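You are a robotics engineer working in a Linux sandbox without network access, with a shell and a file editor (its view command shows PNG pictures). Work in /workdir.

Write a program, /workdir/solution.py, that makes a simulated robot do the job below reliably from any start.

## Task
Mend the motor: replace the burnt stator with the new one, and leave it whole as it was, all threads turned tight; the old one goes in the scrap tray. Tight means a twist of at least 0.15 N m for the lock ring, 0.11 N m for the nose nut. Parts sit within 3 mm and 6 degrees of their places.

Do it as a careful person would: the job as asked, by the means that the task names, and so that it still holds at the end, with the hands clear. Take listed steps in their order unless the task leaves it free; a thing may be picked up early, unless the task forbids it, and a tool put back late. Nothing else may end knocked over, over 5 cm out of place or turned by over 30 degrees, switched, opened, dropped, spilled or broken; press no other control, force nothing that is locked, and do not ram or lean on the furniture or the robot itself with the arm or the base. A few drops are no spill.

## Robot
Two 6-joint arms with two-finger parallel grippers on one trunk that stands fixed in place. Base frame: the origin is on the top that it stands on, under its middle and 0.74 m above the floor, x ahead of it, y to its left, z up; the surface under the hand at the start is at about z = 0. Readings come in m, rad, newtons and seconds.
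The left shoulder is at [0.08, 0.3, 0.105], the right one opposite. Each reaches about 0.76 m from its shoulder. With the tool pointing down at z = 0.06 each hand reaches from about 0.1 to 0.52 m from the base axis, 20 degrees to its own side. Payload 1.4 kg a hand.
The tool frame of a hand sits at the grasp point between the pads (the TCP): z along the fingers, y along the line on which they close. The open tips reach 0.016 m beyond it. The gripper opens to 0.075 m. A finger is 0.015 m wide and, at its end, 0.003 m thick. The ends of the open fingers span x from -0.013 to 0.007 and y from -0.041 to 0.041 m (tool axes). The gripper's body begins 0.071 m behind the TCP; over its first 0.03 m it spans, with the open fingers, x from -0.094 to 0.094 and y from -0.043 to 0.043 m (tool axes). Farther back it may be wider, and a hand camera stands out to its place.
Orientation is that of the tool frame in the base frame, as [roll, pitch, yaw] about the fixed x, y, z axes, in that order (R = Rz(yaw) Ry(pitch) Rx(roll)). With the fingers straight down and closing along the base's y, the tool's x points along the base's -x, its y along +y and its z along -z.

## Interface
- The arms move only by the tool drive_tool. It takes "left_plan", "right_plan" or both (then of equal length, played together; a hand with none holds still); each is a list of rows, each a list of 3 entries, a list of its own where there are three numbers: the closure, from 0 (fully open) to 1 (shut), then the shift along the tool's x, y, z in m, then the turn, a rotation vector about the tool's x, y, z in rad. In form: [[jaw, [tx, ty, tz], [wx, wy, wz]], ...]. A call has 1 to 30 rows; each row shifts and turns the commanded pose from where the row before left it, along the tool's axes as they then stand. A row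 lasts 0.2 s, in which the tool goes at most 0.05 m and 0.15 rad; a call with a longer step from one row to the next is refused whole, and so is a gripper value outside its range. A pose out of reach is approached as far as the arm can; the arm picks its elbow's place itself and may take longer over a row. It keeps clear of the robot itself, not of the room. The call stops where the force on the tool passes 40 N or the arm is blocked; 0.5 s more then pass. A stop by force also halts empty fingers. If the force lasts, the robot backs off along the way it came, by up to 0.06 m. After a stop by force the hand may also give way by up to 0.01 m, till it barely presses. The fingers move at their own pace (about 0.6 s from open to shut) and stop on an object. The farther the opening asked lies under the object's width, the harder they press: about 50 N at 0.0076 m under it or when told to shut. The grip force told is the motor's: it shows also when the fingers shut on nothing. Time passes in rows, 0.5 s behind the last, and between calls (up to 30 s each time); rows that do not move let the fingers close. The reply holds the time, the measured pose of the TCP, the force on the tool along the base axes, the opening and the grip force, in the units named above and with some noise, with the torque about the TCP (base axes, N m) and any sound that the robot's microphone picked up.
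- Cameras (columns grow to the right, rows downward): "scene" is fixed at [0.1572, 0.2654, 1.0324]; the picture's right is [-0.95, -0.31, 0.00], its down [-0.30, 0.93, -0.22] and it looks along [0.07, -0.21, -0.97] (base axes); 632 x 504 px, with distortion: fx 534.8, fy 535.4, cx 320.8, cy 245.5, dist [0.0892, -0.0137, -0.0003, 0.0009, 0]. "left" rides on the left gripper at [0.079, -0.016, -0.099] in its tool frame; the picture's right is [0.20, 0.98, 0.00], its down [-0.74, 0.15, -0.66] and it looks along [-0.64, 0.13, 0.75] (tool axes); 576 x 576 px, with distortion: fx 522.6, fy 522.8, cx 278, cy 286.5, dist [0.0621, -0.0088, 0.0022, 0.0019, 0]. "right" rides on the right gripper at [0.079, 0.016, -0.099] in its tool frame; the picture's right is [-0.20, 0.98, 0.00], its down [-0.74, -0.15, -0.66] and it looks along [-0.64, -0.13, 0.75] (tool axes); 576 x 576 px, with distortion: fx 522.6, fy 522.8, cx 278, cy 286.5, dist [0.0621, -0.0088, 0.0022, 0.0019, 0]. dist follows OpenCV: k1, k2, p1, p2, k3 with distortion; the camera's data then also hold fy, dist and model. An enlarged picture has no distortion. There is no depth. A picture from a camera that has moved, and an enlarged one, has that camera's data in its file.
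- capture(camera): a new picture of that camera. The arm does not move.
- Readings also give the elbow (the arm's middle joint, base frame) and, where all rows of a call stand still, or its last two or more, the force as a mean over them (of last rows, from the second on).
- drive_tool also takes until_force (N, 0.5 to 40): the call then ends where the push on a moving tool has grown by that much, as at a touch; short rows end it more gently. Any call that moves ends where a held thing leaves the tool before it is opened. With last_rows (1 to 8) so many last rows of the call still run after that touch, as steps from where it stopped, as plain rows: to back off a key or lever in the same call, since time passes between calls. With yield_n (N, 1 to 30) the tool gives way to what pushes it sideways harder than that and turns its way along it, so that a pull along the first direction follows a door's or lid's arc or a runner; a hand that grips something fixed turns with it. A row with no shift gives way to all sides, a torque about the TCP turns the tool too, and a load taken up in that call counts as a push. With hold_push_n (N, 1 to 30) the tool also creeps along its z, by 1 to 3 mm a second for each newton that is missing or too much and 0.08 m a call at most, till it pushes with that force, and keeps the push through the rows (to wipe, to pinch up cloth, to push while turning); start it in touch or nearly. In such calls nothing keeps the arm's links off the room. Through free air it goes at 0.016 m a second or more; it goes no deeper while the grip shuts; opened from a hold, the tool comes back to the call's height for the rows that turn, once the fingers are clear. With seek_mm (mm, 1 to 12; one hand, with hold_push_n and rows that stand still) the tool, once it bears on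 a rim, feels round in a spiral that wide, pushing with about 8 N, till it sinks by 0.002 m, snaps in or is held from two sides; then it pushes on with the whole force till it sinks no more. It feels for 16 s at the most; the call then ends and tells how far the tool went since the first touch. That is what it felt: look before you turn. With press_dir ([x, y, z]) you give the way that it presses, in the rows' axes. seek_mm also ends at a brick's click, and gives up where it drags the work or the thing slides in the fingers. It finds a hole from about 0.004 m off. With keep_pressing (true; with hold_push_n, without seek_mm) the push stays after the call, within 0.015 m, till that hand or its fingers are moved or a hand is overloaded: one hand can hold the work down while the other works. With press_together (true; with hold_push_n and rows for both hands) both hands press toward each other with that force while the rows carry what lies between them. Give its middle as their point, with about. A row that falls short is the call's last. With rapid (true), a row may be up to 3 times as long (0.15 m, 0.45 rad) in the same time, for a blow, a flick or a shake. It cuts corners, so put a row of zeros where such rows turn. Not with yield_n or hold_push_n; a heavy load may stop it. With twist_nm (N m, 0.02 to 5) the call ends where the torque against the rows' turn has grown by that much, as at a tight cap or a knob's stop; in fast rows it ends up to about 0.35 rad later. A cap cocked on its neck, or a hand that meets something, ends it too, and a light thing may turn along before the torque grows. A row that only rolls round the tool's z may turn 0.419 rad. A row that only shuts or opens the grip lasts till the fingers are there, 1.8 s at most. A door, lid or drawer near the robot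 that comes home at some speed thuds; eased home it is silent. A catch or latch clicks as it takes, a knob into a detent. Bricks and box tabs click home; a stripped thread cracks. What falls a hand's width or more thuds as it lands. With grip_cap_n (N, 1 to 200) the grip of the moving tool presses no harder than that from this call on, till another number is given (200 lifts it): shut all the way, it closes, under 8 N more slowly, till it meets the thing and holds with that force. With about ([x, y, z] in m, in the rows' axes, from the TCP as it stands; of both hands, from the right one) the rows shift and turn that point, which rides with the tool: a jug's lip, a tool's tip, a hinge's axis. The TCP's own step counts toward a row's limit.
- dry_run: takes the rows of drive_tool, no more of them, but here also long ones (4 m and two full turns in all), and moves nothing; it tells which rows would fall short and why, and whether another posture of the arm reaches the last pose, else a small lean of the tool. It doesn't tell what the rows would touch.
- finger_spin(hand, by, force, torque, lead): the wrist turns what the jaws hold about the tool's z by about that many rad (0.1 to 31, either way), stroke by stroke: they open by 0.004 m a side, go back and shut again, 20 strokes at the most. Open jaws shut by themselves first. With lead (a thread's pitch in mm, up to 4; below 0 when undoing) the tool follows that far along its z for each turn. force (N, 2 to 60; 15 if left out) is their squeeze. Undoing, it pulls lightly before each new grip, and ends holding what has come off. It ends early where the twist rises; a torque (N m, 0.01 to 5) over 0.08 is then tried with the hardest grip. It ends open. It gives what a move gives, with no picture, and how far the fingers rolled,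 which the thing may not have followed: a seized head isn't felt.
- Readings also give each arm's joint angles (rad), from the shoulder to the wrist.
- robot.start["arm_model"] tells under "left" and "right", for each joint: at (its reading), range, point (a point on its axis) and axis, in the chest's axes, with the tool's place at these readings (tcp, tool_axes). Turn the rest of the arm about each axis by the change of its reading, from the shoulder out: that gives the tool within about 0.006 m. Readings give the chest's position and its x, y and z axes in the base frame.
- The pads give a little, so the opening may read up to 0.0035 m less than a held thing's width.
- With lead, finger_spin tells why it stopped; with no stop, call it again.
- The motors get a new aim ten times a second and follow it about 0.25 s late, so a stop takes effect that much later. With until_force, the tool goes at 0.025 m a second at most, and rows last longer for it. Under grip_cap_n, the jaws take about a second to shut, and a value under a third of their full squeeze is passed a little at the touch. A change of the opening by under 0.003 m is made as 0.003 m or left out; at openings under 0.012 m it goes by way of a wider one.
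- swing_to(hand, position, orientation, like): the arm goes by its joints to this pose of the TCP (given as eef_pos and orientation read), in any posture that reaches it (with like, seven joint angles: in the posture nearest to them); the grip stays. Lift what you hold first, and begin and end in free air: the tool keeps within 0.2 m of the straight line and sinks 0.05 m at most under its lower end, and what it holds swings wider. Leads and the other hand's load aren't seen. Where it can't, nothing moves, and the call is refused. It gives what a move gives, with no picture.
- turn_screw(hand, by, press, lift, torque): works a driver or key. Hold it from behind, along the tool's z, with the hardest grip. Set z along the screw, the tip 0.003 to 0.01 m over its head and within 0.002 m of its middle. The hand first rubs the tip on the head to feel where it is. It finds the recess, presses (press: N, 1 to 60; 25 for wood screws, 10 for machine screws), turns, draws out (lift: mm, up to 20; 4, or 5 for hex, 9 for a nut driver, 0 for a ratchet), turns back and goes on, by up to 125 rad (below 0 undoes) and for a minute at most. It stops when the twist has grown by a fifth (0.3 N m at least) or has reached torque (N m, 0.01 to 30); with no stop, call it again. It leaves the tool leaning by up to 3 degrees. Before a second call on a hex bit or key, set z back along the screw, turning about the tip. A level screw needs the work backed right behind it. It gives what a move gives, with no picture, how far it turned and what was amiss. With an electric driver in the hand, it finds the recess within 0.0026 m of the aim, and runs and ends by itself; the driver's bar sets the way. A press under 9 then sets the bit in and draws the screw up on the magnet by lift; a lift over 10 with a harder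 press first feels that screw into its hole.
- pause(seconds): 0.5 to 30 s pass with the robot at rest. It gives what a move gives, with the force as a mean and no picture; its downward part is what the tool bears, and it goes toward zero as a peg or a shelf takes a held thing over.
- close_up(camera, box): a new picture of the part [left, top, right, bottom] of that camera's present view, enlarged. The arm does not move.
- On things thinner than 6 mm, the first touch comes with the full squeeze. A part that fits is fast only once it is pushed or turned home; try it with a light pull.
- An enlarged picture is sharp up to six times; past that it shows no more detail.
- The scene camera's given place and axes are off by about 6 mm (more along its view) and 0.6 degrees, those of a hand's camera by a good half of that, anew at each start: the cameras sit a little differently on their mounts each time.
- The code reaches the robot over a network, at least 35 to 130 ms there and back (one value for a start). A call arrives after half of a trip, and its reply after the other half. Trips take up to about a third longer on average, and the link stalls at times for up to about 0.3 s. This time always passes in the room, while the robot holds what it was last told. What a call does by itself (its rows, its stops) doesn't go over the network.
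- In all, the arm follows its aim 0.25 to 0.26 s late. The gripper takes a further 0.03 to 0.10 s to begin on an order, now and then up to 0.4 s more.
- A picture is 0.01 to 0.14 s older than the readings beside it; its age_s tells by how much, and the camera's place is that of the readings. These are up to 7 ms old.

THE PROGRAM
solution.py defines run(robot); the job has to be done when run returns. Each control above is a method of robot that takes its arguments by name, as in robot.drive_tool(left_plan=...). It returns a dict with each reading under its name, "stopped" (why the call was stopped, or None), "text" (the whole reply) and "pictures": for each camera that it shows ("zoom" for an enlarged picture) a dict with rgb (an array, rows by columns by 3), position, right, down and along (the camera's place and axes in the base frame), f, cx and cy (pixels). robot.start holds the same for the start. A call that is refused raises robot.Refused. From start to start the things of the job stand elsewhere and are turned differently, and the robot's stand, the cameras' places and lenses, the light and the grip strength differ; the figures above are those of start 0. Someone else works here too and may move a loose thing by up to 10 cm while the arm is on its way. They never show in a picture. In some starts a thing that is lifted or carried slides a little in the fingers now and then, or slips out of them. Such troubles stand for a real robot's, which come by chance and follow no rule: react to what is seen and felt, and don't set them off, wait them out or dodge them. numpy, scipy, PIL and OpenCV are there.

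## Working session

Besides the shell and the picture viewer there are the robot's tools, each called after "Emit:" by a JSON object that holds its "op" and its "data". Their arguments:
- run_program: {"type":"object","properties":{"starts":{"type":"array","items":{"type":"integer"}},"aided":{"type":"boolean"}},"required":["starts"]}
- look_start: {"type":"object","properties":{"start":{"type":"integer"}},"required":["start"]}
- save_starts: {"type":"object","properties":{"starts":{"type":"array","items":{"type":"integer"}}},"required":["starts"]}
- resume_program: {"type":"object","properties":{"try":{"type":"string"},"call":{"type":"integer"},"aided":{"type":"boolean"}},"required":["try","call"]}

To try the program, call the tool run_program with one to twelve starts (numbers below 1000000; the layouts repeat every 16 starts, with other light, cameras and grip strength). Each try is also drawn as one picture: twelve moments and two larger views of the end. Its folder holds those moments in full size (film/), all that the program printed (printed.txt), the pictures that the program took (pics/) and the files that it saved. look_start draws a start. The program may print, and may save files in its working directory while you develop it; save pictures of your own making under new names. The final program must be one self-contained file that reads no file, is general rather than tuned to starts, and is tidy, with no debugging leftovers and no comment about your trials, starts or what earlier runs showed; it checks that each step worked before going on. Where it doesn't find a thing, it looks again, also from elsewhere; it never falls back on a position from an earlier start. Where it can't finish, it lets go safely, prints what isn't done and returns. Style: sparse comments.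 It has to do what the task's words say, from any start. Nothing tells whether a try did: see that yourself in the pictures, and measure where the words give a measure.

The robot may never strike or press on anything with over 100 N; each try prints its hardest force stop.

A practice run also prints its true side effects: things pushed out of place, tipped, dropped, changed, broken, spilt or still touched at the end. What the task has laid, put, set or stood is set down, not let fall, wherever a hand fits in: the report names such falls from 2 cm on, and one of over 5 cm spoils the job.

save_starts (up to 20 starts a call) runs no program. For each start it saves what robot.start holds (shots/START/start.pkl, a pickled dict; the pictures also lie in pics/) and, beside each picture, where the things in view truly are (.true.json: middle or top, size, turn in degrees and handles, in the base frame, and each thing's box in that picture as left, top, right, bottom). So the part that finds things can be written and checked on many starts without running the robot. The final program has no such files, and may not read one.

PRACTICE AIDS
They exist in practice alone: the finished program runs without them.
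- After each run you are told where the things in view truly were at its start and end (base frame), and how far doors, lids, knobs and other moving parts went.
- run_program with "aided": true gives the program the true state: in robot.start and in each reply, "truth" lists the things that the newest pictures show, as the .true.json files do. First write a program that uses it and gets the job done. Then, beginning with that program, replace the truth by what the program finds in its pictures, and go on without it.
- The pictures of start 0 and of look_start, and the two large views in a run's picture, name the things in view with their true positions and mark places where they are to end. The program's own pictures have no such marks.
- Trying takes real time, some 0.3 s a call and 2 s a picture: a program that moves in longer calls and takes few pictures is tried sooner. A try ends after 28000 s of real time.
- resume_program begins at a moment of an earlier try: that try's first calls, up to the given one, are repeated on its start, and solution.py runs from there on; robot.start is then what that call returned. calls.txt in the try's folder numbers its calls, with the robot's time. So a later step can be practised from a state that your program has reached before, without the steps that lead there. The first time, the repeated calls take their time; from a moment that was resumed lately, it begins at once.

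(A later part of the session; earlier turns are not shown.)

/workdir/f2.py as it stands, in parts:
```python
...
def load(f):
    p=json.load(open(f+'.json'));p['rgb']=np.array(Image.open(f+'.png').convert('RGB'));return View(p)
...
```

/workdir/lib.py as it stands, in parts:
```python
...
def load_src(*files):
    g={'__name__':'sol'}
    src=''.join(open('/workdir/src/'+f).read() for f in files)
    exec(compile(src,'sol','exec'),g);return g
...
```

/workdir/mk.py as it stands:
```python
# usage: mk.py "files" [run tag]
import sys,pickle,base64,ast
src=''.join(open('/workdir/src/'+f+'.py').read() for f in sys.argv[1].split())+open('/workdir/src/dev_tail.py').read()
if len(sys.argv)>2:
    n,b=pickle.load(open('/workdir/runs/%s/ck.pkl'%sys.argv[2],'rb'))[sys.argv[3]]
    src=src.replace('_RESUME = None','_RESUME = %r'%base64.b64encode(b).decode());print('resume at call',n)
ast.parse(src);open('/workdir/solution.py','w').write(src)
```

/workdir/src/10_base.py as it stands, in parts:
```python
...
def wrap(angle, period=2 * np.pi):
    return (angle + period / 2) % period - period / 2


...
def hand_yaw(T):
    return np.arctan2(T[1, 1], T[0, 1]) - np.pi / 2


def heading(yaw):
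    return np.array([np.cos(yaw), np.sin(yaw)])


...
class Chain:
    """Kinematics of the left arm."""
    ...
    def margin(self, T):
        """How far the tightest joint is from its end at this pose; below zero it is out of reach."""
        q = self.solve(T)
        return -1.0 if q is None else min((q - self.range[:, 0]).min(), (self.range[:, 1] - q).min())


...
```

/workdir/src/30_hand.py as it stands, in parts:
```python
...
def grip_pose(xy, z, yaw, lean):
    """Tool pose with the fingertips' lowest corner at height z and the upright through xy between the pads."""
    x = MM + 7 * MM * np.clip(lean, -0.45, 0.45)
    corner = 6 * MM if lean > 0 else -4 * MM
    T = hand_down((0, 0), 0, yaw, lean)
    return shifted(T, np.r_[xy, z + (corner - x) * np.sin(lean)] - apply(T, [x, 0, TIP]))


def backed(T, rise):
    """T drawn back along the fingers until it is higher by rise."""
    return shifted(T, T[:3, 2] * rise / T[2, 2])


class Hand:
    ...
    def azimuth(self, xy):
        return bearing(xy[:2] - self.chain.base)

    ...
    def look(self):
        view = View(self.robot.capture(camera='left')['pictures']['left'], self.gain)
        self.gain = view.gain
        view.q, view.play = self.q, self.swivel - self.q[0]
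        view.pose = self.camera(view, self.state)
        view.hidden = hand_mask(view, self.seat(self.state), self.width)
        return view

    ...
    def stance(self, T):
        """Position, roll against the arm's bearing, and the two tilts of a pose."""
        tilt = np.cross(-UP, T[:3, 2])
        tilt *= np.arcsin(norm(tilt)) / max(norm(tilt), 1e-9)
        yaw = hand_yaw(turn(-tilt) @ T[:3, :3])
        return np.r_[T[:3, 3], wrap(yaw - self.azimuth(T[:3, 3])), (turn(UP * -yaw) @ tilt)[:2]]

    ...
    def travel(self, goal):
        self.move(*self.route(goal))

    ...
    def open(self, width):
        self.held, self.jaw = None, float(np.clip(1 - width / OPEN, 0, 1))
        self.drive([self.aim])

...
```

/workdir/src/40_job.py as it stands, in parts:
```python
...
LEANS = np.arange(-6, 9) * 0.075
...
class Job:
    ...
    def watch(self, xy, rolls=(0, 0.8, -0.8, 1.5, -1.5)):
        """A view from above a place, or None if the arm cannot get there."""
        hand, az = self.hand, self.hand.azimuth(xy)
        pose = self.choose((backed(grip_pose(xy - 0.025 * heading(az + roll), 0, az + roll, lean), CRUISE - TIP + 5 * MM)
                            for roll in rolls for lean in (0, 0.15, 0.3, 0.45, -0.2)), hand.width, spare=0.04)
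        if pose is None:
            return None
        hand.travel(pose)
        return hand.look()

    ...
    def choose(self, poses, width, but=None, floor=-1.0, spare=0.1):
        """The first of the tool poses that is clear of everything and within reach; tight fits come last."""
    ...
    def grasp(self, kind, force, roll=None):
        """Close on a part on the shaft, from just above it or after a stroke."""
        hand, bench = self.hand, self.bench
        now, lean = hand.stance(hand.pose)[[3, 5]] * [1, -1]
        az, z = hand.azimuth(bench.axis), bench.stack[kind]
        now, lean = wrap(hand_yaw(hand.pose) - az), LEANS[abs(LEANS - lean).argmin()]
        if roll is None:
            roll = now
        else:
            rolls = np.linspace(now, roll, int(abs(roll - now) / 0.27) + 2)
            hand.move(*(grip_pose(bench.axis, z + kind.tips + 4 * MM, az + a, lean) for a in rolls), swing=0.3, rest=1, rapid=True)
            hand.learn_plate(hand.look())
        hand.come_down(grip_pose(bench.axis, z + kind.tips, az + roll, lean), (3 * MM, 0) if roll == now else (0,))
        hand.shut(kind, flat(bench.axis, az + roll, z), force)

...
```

```bash
cd /workdir && cat lib.py mont.py vw.py; head -50 runs/019_start19/calls.txt | cut -c1-120; for s in 23 26 30; do echo == $s; grep -v '!!' runs/019_start$s/say.txt | cut -c1-220; done
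```

```text
import sys,glob,json,pickle,os
from PIL import Image
def load_src(*files):
    g={'__name__':'sol'}
    src=''.join(open('/workdir/src/'+f).read() for f in files)
    exec(compile(src,'sol','exec'),g);return g
def pic(f):
    f=f[:-4] if f.endswith('.png') else f
    import numpy as np
    p=json.load(open(f+'.json'));p['rgb']=np.array(Image.open(f+'.png').convert('RGB'));return p
import sys
from PIL import Image, ImageDraw
def mont(files,out,cols=3,w=None,labels=None):
    ims=[Image.open(f).convert('RGB') if isinstance(f,str) else Image.fromarray(f) for f in files]
    if w: ims=[i.resize((w,int(i.height*w/i.width)),Image.LANCZOS) for i in ims]
    W=max(i.width for i in ims);H=max(i.height for i in ims)
    rows=(len(ims)+cols-1)//cols
    M=Image.new('RGB',(W*cols,H*rows))
    for k,i in enumerate(ims):
        l=labels[k] if labels else (files[k].split('/')[-1] if isinstance(files[k],str) else str(k))
        ImageDraw.Draw(i).text((3,3),l,fill=(255,255,0))
        M.paste(i,(k%cols*W,k//cols*H))
    M.save(out)
if __name__=='__main__':
    mont(sys.argv[4:],sys.argv[1],int(sys.argv[2]),int(sys.argv[3]) or None)
import sys,pickle,cv2,numpy as np
from mont import mont
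V=pickle.load(open('runs/%s/views.pkl'%sys.argv[1],'rb'))
if len(sys.argv)==2:
    print([(i,v['n'],v['tag'],(v['name'] or '').split(' ')[-1]) for i,v in enumerate(V)])
else:
    mont([V[int(i)]['rgb'] for i in sys.argv[3:]],'tmp/m.png',int(sys.argv[2]),1800//int(sys.argv[2]))
1 0.1 s capture
2 0.1 s dry_run
3 2.7 s drive_tool
4 2.7 s capture
5 2.8 s dry_run
6 4.1 s drive_tool
7 4.1 s capture
8 4.2 s dry_run
9 5.4 s drive_tool
10 5.4 s capture
11 5.5 s dry_run
12 6.6 s drive_tool
13 6.7 s capture
14 6.8 s dry_run
15 7.9 s drive_tool
16 7.9 s capture
17 8.0 s dry_run
18 9.8 s drive_tool
19 9.8 s capture
20 10.7 s dry_run
21 12.7 s drive_tool
22 12.7 s capture
23 13.0 s dry_run
24 15.1 s drive_tool
25 15.2 s capture
26 15.5 s dry_run
27 19.0 s drive_tool
28 19.1 s capture
29 19.3 s dry_run
30 21.5 s drive_tool
31 21.6 s capture
32 26.3 s capture
33 26.4 s dry_run
34 30.0 s drive_tool
35 30.1 s capture
36 30.2 s dry_run
37 31.4 s drive_tool
38 31.4 s capture
39 31.5 s dry_run
40 32.7 s drive_tool
41 32.7 s capture
42 32.9 s dry_run
43 34.0 s drive_tool
44 34.1 s capture
45 34.2 s dry_run
46 35.5 s drive_tool
47 35.6 s capture
48 35.7 s dry_run
49 37.5 s drive_tool
50 37.5 s capture
== 23
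#0 t0 survey()
#4 t2  learn_seat(.) -> False  
#7 t4  learn_seat(.) -> False  
#10 t5  learn_seat(.) -> True  
#22 t13  plate True [ 0.7 -1.  -1.2  0.5  1.4 -0.5] [451.   86.1   0.9]
#25 t16  plate True [ 0.3 -1.2 -0.1 -0.5 -0.3 -1.4] [449.5  84.   -0.4]
#28 t20  plate False [0. 0. 0. 0. 0. 0.] [449.5  84.   -0.4]
#31 t22  plate True [ 0.2  0.3 -0.2 -0.   0.1 -0.1] [450.1  84.   -0.6]
#31 t22  search(stator [434.  -56.1])
#34 t28   fit(stator . . .) -> (. T[431.6 -52.5   1.9] tilt 1 yaw 0)  
#34 t28   sight(stator . [434.  -56.1] 0.12) -> T[431.6 -52.5   1.9] tilt 1 yaw 0  {[0.433, -0.046] z0.0 yaw 9.0 tilt 0 n34}
#34 t28 motor [450.1  84.   -0.6] {[0.45, 0.09] z0.078 yaw 180.0 tilt 0 n34} blades 0.44 shift [ 2. 10.  0.]
#34 t28 leaflet T[ 574. -206.    0.] tilt 0 yaw -176 {[0.557, -0.281] z0.0 yaw -175.0 tilt 0 n34}
#34 t28 tray T[218.   2.   0.] tilt 0 yaw 176 {[0.22, 0.01] z0.0 yaw -180.0 tilt 0 n34}
#34 t28 fetch(stator)
#34 t28  pick(stator .)
#38 t32   fit(stator . . .) -> (. T[432.  -52.4   0.3] tilt 0 yaw 0)  
#38 t32   sight(stator . [431.7 -52.5] 0.02) -> T[432.  -52.4   0.3] tilt 0 yaw 0  {[0.433, -0.046] z0.0 yaw 9.0 tilt 0 n38}
#40 t33   fit(stator . . .) -> (. T[433.  -54.6  -2. ] tilt 0 yaw -0)  
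#40 t33   sight(stator . [432.  -52.4] 0.02) -> T[433.  -54.6  -2. ] tilt 0 yaw -0  {[0.433, -0.046] z0.0 yaw 9.0 tilt 0 n40}
#43 t36   shut(stator T[433.  -54.6  -2. ] tilt 0 yaw -0 25) -> None | tcp[ -18.  -139.5   19.2] r0.01 l0.24 w40.6 foot[ -18.  -139.6   -2. ] hold[ 5.   0.  20.6] 13.7 tw0.01 
#44 t37 park(stator)
#53 t47  fit(stator . . .) -> (. T[405.  204.7  -2.1] tilt 0 yaw 0)  
#53 t47  sight(stator . [406.7 202.9] 0.02) -> T[405.  204.7  -2.1] tilt 0 yaw 0  {[0.404, 0.208] z0.0 yaw 36.0 tilt 0 n53}
#53 t47  set_down(stator T[406.9 203.9  21.2] tilt 14 yaw 165 0.0616) -> None | tcp[-50.2 119.8  42. ] r0.00 l0.23 w61.6 tw-0.03 
#53 t47 real 74 cpu 9 calls 53
== 26
#0 t0 survey()
#4 t2  learn_seat(.) -> False  
#7 t4  learn_seat(.) -> True  
#22 t12  plate True [ 0.4 -0.   0.7  0.6 -0.2  0.2] [292.  133.1  43.5]
#25 t15  plate True [-0.5  1.4 -0.6  0.1  0.5  1.5] [292.  133.2  44.8]
#28 t19  plate True [-0.   0.   0.1 -0.3  0.1  0.2] [291.4 133.2  45.3]
#31 t21  plate True [-0.1 -0.1 -0.4 -0.1 -0.   0. ] [291.4 132.9  45.1]
#31 t21  search(stator [336.1   1.9])
#34 t27   fit(stator . . .) -> (. T[332.7   4.5   4.7] tilt 1 yaw 0)  
#34 t27   sight(stator . [336.1   1.9] 0.12) -> T[332.7   4.5   4.7] tilt 1 yaw 0  {[0.332, 0.006] z0.0 yaw 94.0 tilt 0 n34}
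#34 t27 motor [291.4 132.9  45.1] {[0.29, 0.134] z0.078 yaw -135.0 tilt 0 n34} blades 46.13 shift [ 2. -2.  0.]
#34 t27 leaflet T[506.  10.   0.] tilt 0 yaw -148 {[0.528, -0.07] z0.0 yaw -147.0 tilt 0 n34}
#34 t27 tray T[188. -94.   0.] tilt 0 yaw 44 {[0.184, -0.085] z0.0 yaw -135.0 tilt 0 n34}
#34 t27 fetch(stator)
#34 t27  pick(stator .)
#38 t30   fit(stator . . .) -> (. T[333.    4.4   1.7] tilt 0 yaw -0)  
#38 t30   fit(stator . . .) -> (. T[333.2   3.3   6.2] tilt 19 yaw 121)  
#38 t30   sight(stator . [332.6   4.5] 0.02) -> T[333.    4.4   1.7] tilt 0 yaw -0  {[0.332, 0.006] z0.0 yaw 94.0 tilt 0 n38}
#40 t32   fit(stator . . .) -> (. T[332.3   4.2  -0.3] tilt 0 yaw 0)  
#40 t32   fit(stator . . .) -> (. T[331.7   4.3   6.5] tilt 20 yaw 121)  
#40 t32   sight(stator . [333.    4.4] 0.02) -> T[332.3   4.2  -0.3] tilt 0 yaw 0  {[0.332, 0.006] z0.0 yaw 94.0 tilt 0 n40}
#43 t36   shut(stator T[332.3   4.2  -0.3] tilt 0 yaw 0 25) -> None | tcp[  41.2 -129.    17.6] r-0.19 l-0.01 w41.3 foot[  40.9 -128.6   -0.3] hold[ 0.4  0.  17.9] -0.3 tw0.00 
#44 t37 park(stator)
#52 t46  fit(stator . . .) -> (. T[256.7 259.9   0.6] tilt 0 yaw 0)  
#52 t46  fit(stator . . .) -> (. T[256.3 258.9   6. ] tilt 18 yaw 140)  
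#52 t46  sight(stator . [258.  259.6] 0.02) -> T[256.7 259.9   0.6] tilt 0 yaw 0  {[0.258, 0.26] z0.0 yaw 118.0 tilt 0 n52}
#52 t46  set_down(stator T[256.5 259.9  18. ] tilt 0 yaw 146 0.0616) -> None | tcp[-34.  126.3  44.2] r-0.39 l-0.01 w61.3 tw-0.04 
#52 t46 real 74 cpu 9 calls 52
== 30
#0 t0 survey()
#4 t3  learn_seat(.) -> False  
#7 t4  learn_seat(.) -> True  
#22 t14  plate False [0. 0. 0. 0. 0. 0.] [340.  167.5  40. ]
#25 t16  plate True [ 1.4 -0.6 -1.   3.4  1.5 -1.6] [324.9 163.2  44.4]
#28 t20  plate True [-1.4  1.6 -0.5  0.2 -0.1  2. ] [326.1 163.6  46.4]
#31 t24  plate True [-0.1  0.  -0.  -0.   0.1 -0.1] [326.2 163.6  46.4]
#34 t27  plate False [0. 0. 0. 0. 0. 0.] [326.2 163.6  46.4]
#34 t27  search(stator [76. 40.])
#37 t34   fit(stator . . .) -> (. T[67.4 46.8  4.9] tilt 0 yaw 0)  
#37 t34   sight(stator . [76. 40.] 0.12) -> T[67.4 46.8  4.9] tilt 0 yaw 0  {[0.071, 0.055] z0.0 yaw 179.0 tilt 0 n37}
#37 t34 motor [326.2 163.6  46.4] {[0.325, 0.17] z0.078 yaw -135.0 tilt 0 n37} blades 46.40 shift [-12. -20.   0.]
#37 t34 leaflet T[592. 114.   0.] tilt 0 yaw -148 {[0.603, 0.03] z0.0 yaw -148.0 tilt 0 n37}
#37 t34 tray T[230. -66.   0.] tilt 0 yaw 52 {[0.219, -0.049] z0.0 yaw -135.0 tilt 0 n37}
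#37 t34 fetch(stator)
#37 t34  pick(stator .)
#230 t73   fit(stator . . .) -> (. T[65.9 48.5  3.3] tilt 0 yaw 0)  
#230 t73   sight(stator . [67.4 46.9] 0.02) -> T[65.9 48.5  3.3] tilt 0 yaw 0  {[0.071, 0.055] z0.0 yaw 179.0 tilt 0 n230}
#232 t74   fit(stator . . .) -> (. T[65.9 49.3  3. ] tilt 0 yaw -0)  
#232 t74   sight(stator . [65.9 48.4] 0.02) -> T[65.9 49.3  3. ] tilt 0 yaw -0  {[0.071, 0.055] z0.0 yaw 179.0 tilt 0 n232}
#235 t78   shut(stator T[65.9 49.3  3. ] tilt 0 yaw -0 25) -> None | tcp[-258.4 -114.8   21.5] r1.75 l-0.23 w40.4 foot[-260.1 -115.3    3. ] hold[-2.4  0.  18.5] -13.1 tw-0.03 
#236 t79 park(stator)
#243 t89  fit(stator . . .) -> (. T[318.3 320.7   0.2] tilt 0 yaw 0)  
#243 t89  fit(stator . . .) -> (. T[316.4 321.5   5.3] tilt 16 yaw -39)  
#243 t89  sight(stator . [318.2 320.3] 0.02) -> T[318.3 320.7   0.2] tilt 0 yaw 0  {[0.32, 0.325] z0.0 yaw -78.0 tilt 0 n243}
#243 t89  set_down(stator T[318.3 322.4  18.6] tilt 13 yaw -64 0.0616) -> None | tcp[ -8.1 164.1  46. ] r1.92 l-0.22 w61.6 tw0.01 
#243 t89 real 176 cpu 20 calls 243
```

View /workdir/runs/019_start19/pics/035_scene.png

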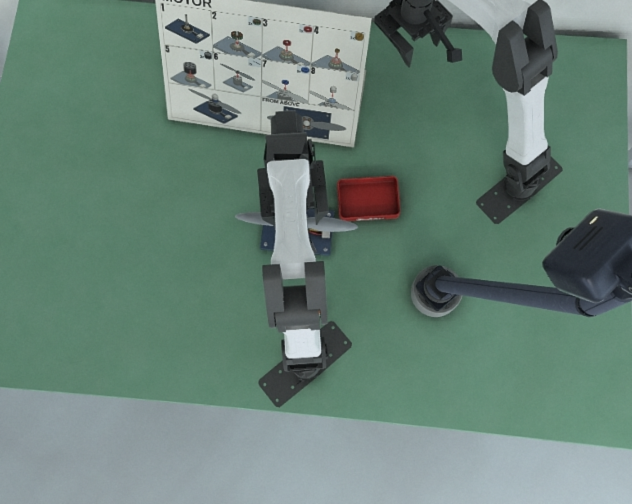

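```bash
cd /workdir && cat > w1.py <<'E'
from lib import *
import numpy as np
g=load_src('10_base.py','20_plate.py','25_parts.py','30_hand.py','40_job.py');globals().update(g)
S=pickle.load(open('shots/19/start.pkl','rb'))
c=Chain(S);print(c.base,c.range)
for r in (0.10,0.118,0.14,0.16):
  xy=c.base+r*heading(-1.0)
  for z in (0.124,0.09,0.06,0.045,0):
    print(r,z,end=' | ')
    for off in (0.025,0):
      for roll in (0,0.8,1.5):
        print([round(c.margin(backed(grip_pose(xy-off*heading(-1+roll),0,-1+roll,lean),z)),2).__float__() for lean in (-0.4,-0.2,0,0.15)],end=' ')
    print()
E
python3 w1.py; grep '!!' runs/019_start30/say.txt | cut -c1-330 | awk 'NR%25==1'
```

```text
[0.0603 0.3001] [[-2.58309  3.01942]
 [-1.53589  2.05949]
 [ 0.03491  3.05433]
 [-1.53589  1.53589]
 [ 0.03491  3.10669]
 [-2.05949  2.05949]]
0.1 0.124 | [-0.1, -0.03, -0.02, -0.04] [-0.08, -0.04, -0.03, -0.06] [-0.08, -0.06, -0.06, -0.1] [-0.1, -0.01, 0.04, 0.04] [-0.08, -0.01, 0.02, 0.0] [-0.07, -0.04, -0.03, -0.08] 
0.1 0.09 | [0.04, 0.09, 0.11, 0.09] [0.05, 0.09, 0.09, 0.06] [0.06, 0.07, 0.06, 0.02] [0.04, 0.12, 0.17, 0.17] [0.05, 0.12, 0.14, 0.13] [0.07, 0.09, 0.09, 0.05] 
0.1 0.06 | [0.16, 0.21, 0.22, 0.2] [0.18, 0.21, 0.21, 0.17] [0.18, 0.19, 0.17, 0.13] [0.16, 0.24, 0.29, 0.29] [0.18, 0.24, 0.26, 0.25] [0.19, 0.21, 0.2, 0.16] 
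0.1 0.045 | [0.23, 0.27, 0.28, 0.26] [0.24, 0.27, 0.27, 0.24] [0.25, 0.25, 0.23, 0.19] [0.23, 0.3, 0.35, 0.35] [0.25, 0.3, 0.33, 0.31] [0.26, 0.27, 0.26, 0.22] 
0.1 0 | [0.43, 0.48, 0.39, 0.33] [0.46, 0.44, 0.38, 0.34] [0.39, 0.36, 0.35, 0.37] [0.43, 0.51, 0.45, 0.38] [0.46, 0.51, 0.43, 0.37] [0.45, 0.4, 0.37, 0.37] 
0.118 0.124 | [-0.1, -0.02, 0.02, 0.02] [-0.08, -0.01, 0.01, -0.01] [-0.05, -0.02, -0.01, -0.06] [-0.11, 0.0, 0.07, 0.08] [-0.08, 0.01, 0.05, 0.05] [-0.05, -0.01, 0.0, -0.03] 
0.118 0.09 | [0.04, 0.11, 0.15, 0.14] [0.06, 0.12, 0.14, 0.12] [0.09, 0.11, 0.11, 0.07] [0.03, 0.14, 0.2, 0.22] [0.06, 0.14, 0.18, 0.18] [0.09, 0.13, 0.13, 0.1] 
0.118 0.06 | [0.16, 0.23, 0.27, 0.26] [0.19, 0.24, 0.26, 0.24] [0.22, 0.23, 0.23, 0.19] [0.16, 0.26, 0.32, 0.34] [0.19, 0.26, 0.3, 0.3] [0.22, 0.25, 0.25, 0.22] 
0.118 0.045 | [0.23, 0.3, 0.33, 0.33] [0.25, 0.3, 0.32, 0.3] [0.29, 0.3, 0.29, 0.25] [0.22, 0.32, 0.39, 0.41] [0.25, 0.32, 0.37, 0.37] [0.29, 0.31, 0.31, 0.28] 
0.118 0 | [0.43, 0.5, 0.43, 0.36] [0.47, 0.49, 0.42, 0.38] [0.43, 0.4, 0.39, 0.4] [0.43, 0.52, 0.5, 0.42] [0.46, 0.53, 0.47, 0.41] [0.49, 0.44, 0.41, 0.4] 
0.14 0.124 | [-0.11, 0.0, 0.07, 0.08] [-0.07, 0.01, 0.06, 0.05] [-0.02, 0.02, 0.03, -0.01] [-0.12, 0.01, 0.1, 0.14] [-0.08, 0.02, 0.09, 0.1] [-0.03, 0.03, 0.05, 0.02] 
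0.14 0.09 | [0.03, 0.13, 0.2, 0.21] [0.07, 0.14, 0.19, 0.18] [0.12, 0.16, 0.16, 0.13] [0.02, 0.14, 0.24, 0.27] [0.06, 0.16, 0.22, 0.23] [0.11, 0.16, 0.18, 0.15] 
0.14 0.06 | [0.16, 0.25, 0.32, 0.33] [0.2, 0.27, 0.31, 0.3] [0.26, 0.28, 0.28, 0.25] [0.15, 0.27, 0.36, 0.4] [0.19, 0.28, 0.34, 0.36] [0.25, 0.29, 0.3, 0.27] 
0.14 0.045 | [0.22, 0.32, 0.38, 0.4] [0.26, 0.33, 0.37, 0.37] [0.33, 0.35, 0.35, 0.31] [0.21, 0.33, 0.42, 0.47] [0.25, 0.34, 0.41, 0.43] [0.32, 0.35, 0.36, 0.34] 
0.14 0 | [0.43, 0.52, 0.49, 0.41] [0.47, 0.54, 0.48, 0.43] [0.49, 0.46, 0.45, 0.45] [0.41, 0.53, 0.57, 0.47] [0.46, 0.55, 0.54, 0.47] [0.55, 0.5, 0.47, 0.46] 
0.16 0.124 | [-0.12, 0.01, 0.1, 0.13] [-0.07, 0.03, 0.09, 0.09] [0.0, 0.06, 0.07, 0.03] [-0.15, 0.01, 0.13, 0.18] [-0.09, 0.03, 0.11, 0.14] [-0.01, 0.06, 0.08, 0.05] 
0.16 0.09 | [0.02, 0.14, 0.23, 0.26] [0.07, 0.16, 0.22, 0.23] [0.15, 0.19, 0.2, 0.17] [0.0, 0.15, 0.26, 0.32] [0.05, 0.17, 0.25, 0.27] [0.14, 0.19, 0.21, 0.19] 
0.16 0.06 | [0.15, 0.26, 0.35, 0.39] [0.2, 0.29, 0.34, 0.36] [0.29, 0.32, 0.32, 0.29] [0.13, 0.27, 0.38, 0.45] [0.18, 0.29, 0.37, 0.4] [0.27, 0.32, 0.34, 0.31] 
0.16 0.045 | [0.21, 0.33, 0.42, 0.46] [0.26, 0.35, 0.41, 0.42] [0.36, 0.39, 0.39, 0.36] [0.19, 0.33, 0.45, 0.51] [0.25, 0.35, 0.44, 0.47] [0.34, 0.39, 0.4, 0.38] 
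0.16 0 | [0.41, 0.53, 0.55, 0.46] [0.47, 0.55, 0.54, 0.48] [0.54, 0.51, 0.5, 0.51] [0.39, 0.53, 0.63, 0.53] [0.45, 0.55, 0.6, 0.52] [0.57, 0.55, 0.52, 0.51] 
#39 t35   !! dry_run ["left hand would fall short: row 2, 3, 4, 7 (row 2: the arm would meet the robot's body; short by 0.005 m and 0.0 rad; no clear posture reaches the last pose from here)"]
#64 t35   !! dry_run ["left hand would fall short: row 15, 16, 19 (row 15: the arm would meet the robot's body; short by 0.029 m and 0.0 rad; no clear posture reaches the last pose from here)"]
#89 t35   !! dry_run ["left hand would fall short: row 13, 14, 15, 18 (row 13: the arm would meet the robot's body; short by 0.017 m and 0.0 rad; no clear posture reaches the last pose from here)"]
#114 t35   !! dry_run ["left hand would fall short: row 12, 13, 14, 17 (row 12: the arm would meet the robot's body; short by 0.013 m and 0.0 rad; no clear posture reaches the last pose from here)"]
#139 t35   !! dry_run ["left hand would fall short: row 11, 12, 13, 17 (row 11: the arm would meet the robot's body; short by 0.028 m and 0.0 rad; no clear posture reaches the last pose from here)"]
#164 t35   !! dry_run ["left hand would fall short: row 11, 12, 13, 14, 15, 16, 17 (row 11: the arm would meet the robot's body; short by 0.006 m and 0.017 rad; no clear posture reaches the last pose from here)"]
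#189 t35   !! dry_run ["left hand would fall short: row 11, 12, 13, 14, 15, 16, 17 (row 11: the arm would meet the robot's body; short by 0.005 m and 0.017 rad; no clear posture reaches the last pose from here)"]
#214 t35   !! dry_run ["left hand would fall short: row 16, 17, 18 (row 16: the arm would meet the robot's body; short by 0.016 m and 0.0 rad; no clear posture reaches the last pose from here)"]
```

```bash
cd /workdir && python3 - <<'E'
p='src/40_job.py';s=open(p).read()
old=s[s.index("        pose = self.choose((backed(grip_pose(xy - 0.025"):s.index("        if pose is None:\n            return None\n        hand.travel(pose)\n        return hand.look()")]
new='''        poses = (backed(grip_pose(xy - short * heading(az + roll), 0, az + roll, lean), z)
                 for z, short in ((0.124, 0.025), (0.09, 0.01)) for roll in rolls for lean in (0, 0.15, 0.3, 0.45, -0.2))
        pose = self.choose(poses, hand.width, spare=0.04)
'''
s=s.replace(old,new)
s=s.replace('''        now, lean = hand.stance(hand.pose)[[3, 5]] * [1, -1]
        az, z = hand.azimuth(bench.axis), bench.stack[kind]
        now, lean = wrap(hand_yaw(hand.pose) - az), LEANS[abs(LEANS - lean).argmin()]
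''','''        az, z = hand.azimuth(bench.axis), bench.stack[kind]
        now, lean = wrap(hand_yaw(hand.pose) - az), LEANS[abs(LEANS + hand.stance(hand.pose)[5]).argmin()]
''')
open(p,'w').write(s)
E
python3 mk.py "10_base 20_plate 25_parts 30_hand 40_job"
```

```text
(no output)
```

Emit:
{"op": "run_program", "data": {"starts": [8,19], "aided": true}}

```text
start 8: the program ran to its end; ended at 677 s after 498 calls; force stops 0; side effects: none; picture: runs/020_start8/film.png
truly, at the start (base frame, m): new stator middle [0.188, 0.022, 0.007], turned -106.0 degrees; rotor bell middle [0.325, 0.099, 0.041], turned -135.0 degrees; long propeller middle [0.325, 0.099, 0.065], turned -135.0 degrees; propeller washer middle [0.325, 0.099, 0.074], turned -135.0 degrees; nose nut middle [0.325, 0.099, 0.091], turned -135.0 degrees; burnt stator middle [0.325, 0.099, 0.029], turned -135.0 degrees; scrap tray top [0.219, -0.12, 0.004], turned -135.0 degrees; scrap tray middle [0.219, -0.12, 0.013], turned -135.0 degrees; leaflet middle [0.579, -0.121, 0.133], turned -137.0 degrees
truly, at the end (base frame, m): new stator middle [0.326, 0.099, 0.029], turned -78.0 degrees; brass spacer middle [0.162, 0.122, 0.007], turned 93.0 degrees; rotor bell middle [0.421, 0.302, 0.018], turned -97.0 degrees; long propeller middle [0.408, 0.202, 0.005], turned 142.0 degrees; propeller washer middle [0.269, 0.221, 0.004], turned -119.0 degrees; lock ring middle [0.325, 0.099, 0.04], turned -100.0 degrees; nose nut middle [0.238, 0.17, 0.013], turned -46.0 degrees; burnt stator middle [0.211, -0.118, 0.011], turned -158.0 degrees; scrap tray top [0.219, -0.12, 0.004], turned -135.0 degrees; scrap tray middle [0.219, -0.12, 0.013], turned -135.0 degrees; leaflet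 middle [0.579, -0.121, 0.133], turned -137.0 degrees
Stopped: the fingers missed the brass spacer. Not done: put on the brass spacer, put on the rotor bell, put on the propeller, put on the propeller washer, put on the nose nut.

start 19: the program ran to its end; ended at 849 s after 610 calls; force stops 0; side effects: none; picture: runs/020_start19/film.png
truly, at the start (base frame, m): new stator middle [0.136, 0.209, 0.007], turned -159.0 degrees; rotor bell middle [0.29, 0.134, 0.041], turned -135.0 degrees; long propeller middle [0.29, 0.134, 0.065], turned -135.0 degrees; propeller washer middle [0.29, 0.134, 0.074], turned -135.0 degrees; nose nut middle [0.29, 0.134, 0.091], turned -135.0 degrees; scrap tray top [0.244, -0.026, 0.004], turned -126.0 degrees; scrap tray middle [0.244, -0.026, 0.013], turned -126.0 degrees; leaflet middle [0.579, -0.016, 0.133], turned -139.0 degrees
truly, at the end (base frame, m): new stator middle [0.29, 0.135, 0.029], turned -176.0 degrees; rotor bell middle [0.29, 0.135, 0.041], turned -137.0 degrees; long propeller middle [0.29, 0.135, 0.065], turned 45.0 degrees; propeller washer middle [0.29, 0.135, 0.074], turned -158.0 degrees; lock ring middle [0.29, 0.134, 0.04], turned -85.0 degrees; nose nut middle [0.29, 0.134, 0.091], turned -3.0 degrees; burnt stator middle [0.236, -0.026, 0.011], turned -144.0 degrees; scrap tray top [0.244, -0.026, 0.004], turned -126.0 degrees; scrap tray middle [0.244, -0.026, 0.013], turned -126.0 degrees; leaflet middle [0.579, -0.016, 0.133], turned -139.0 degrees
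```

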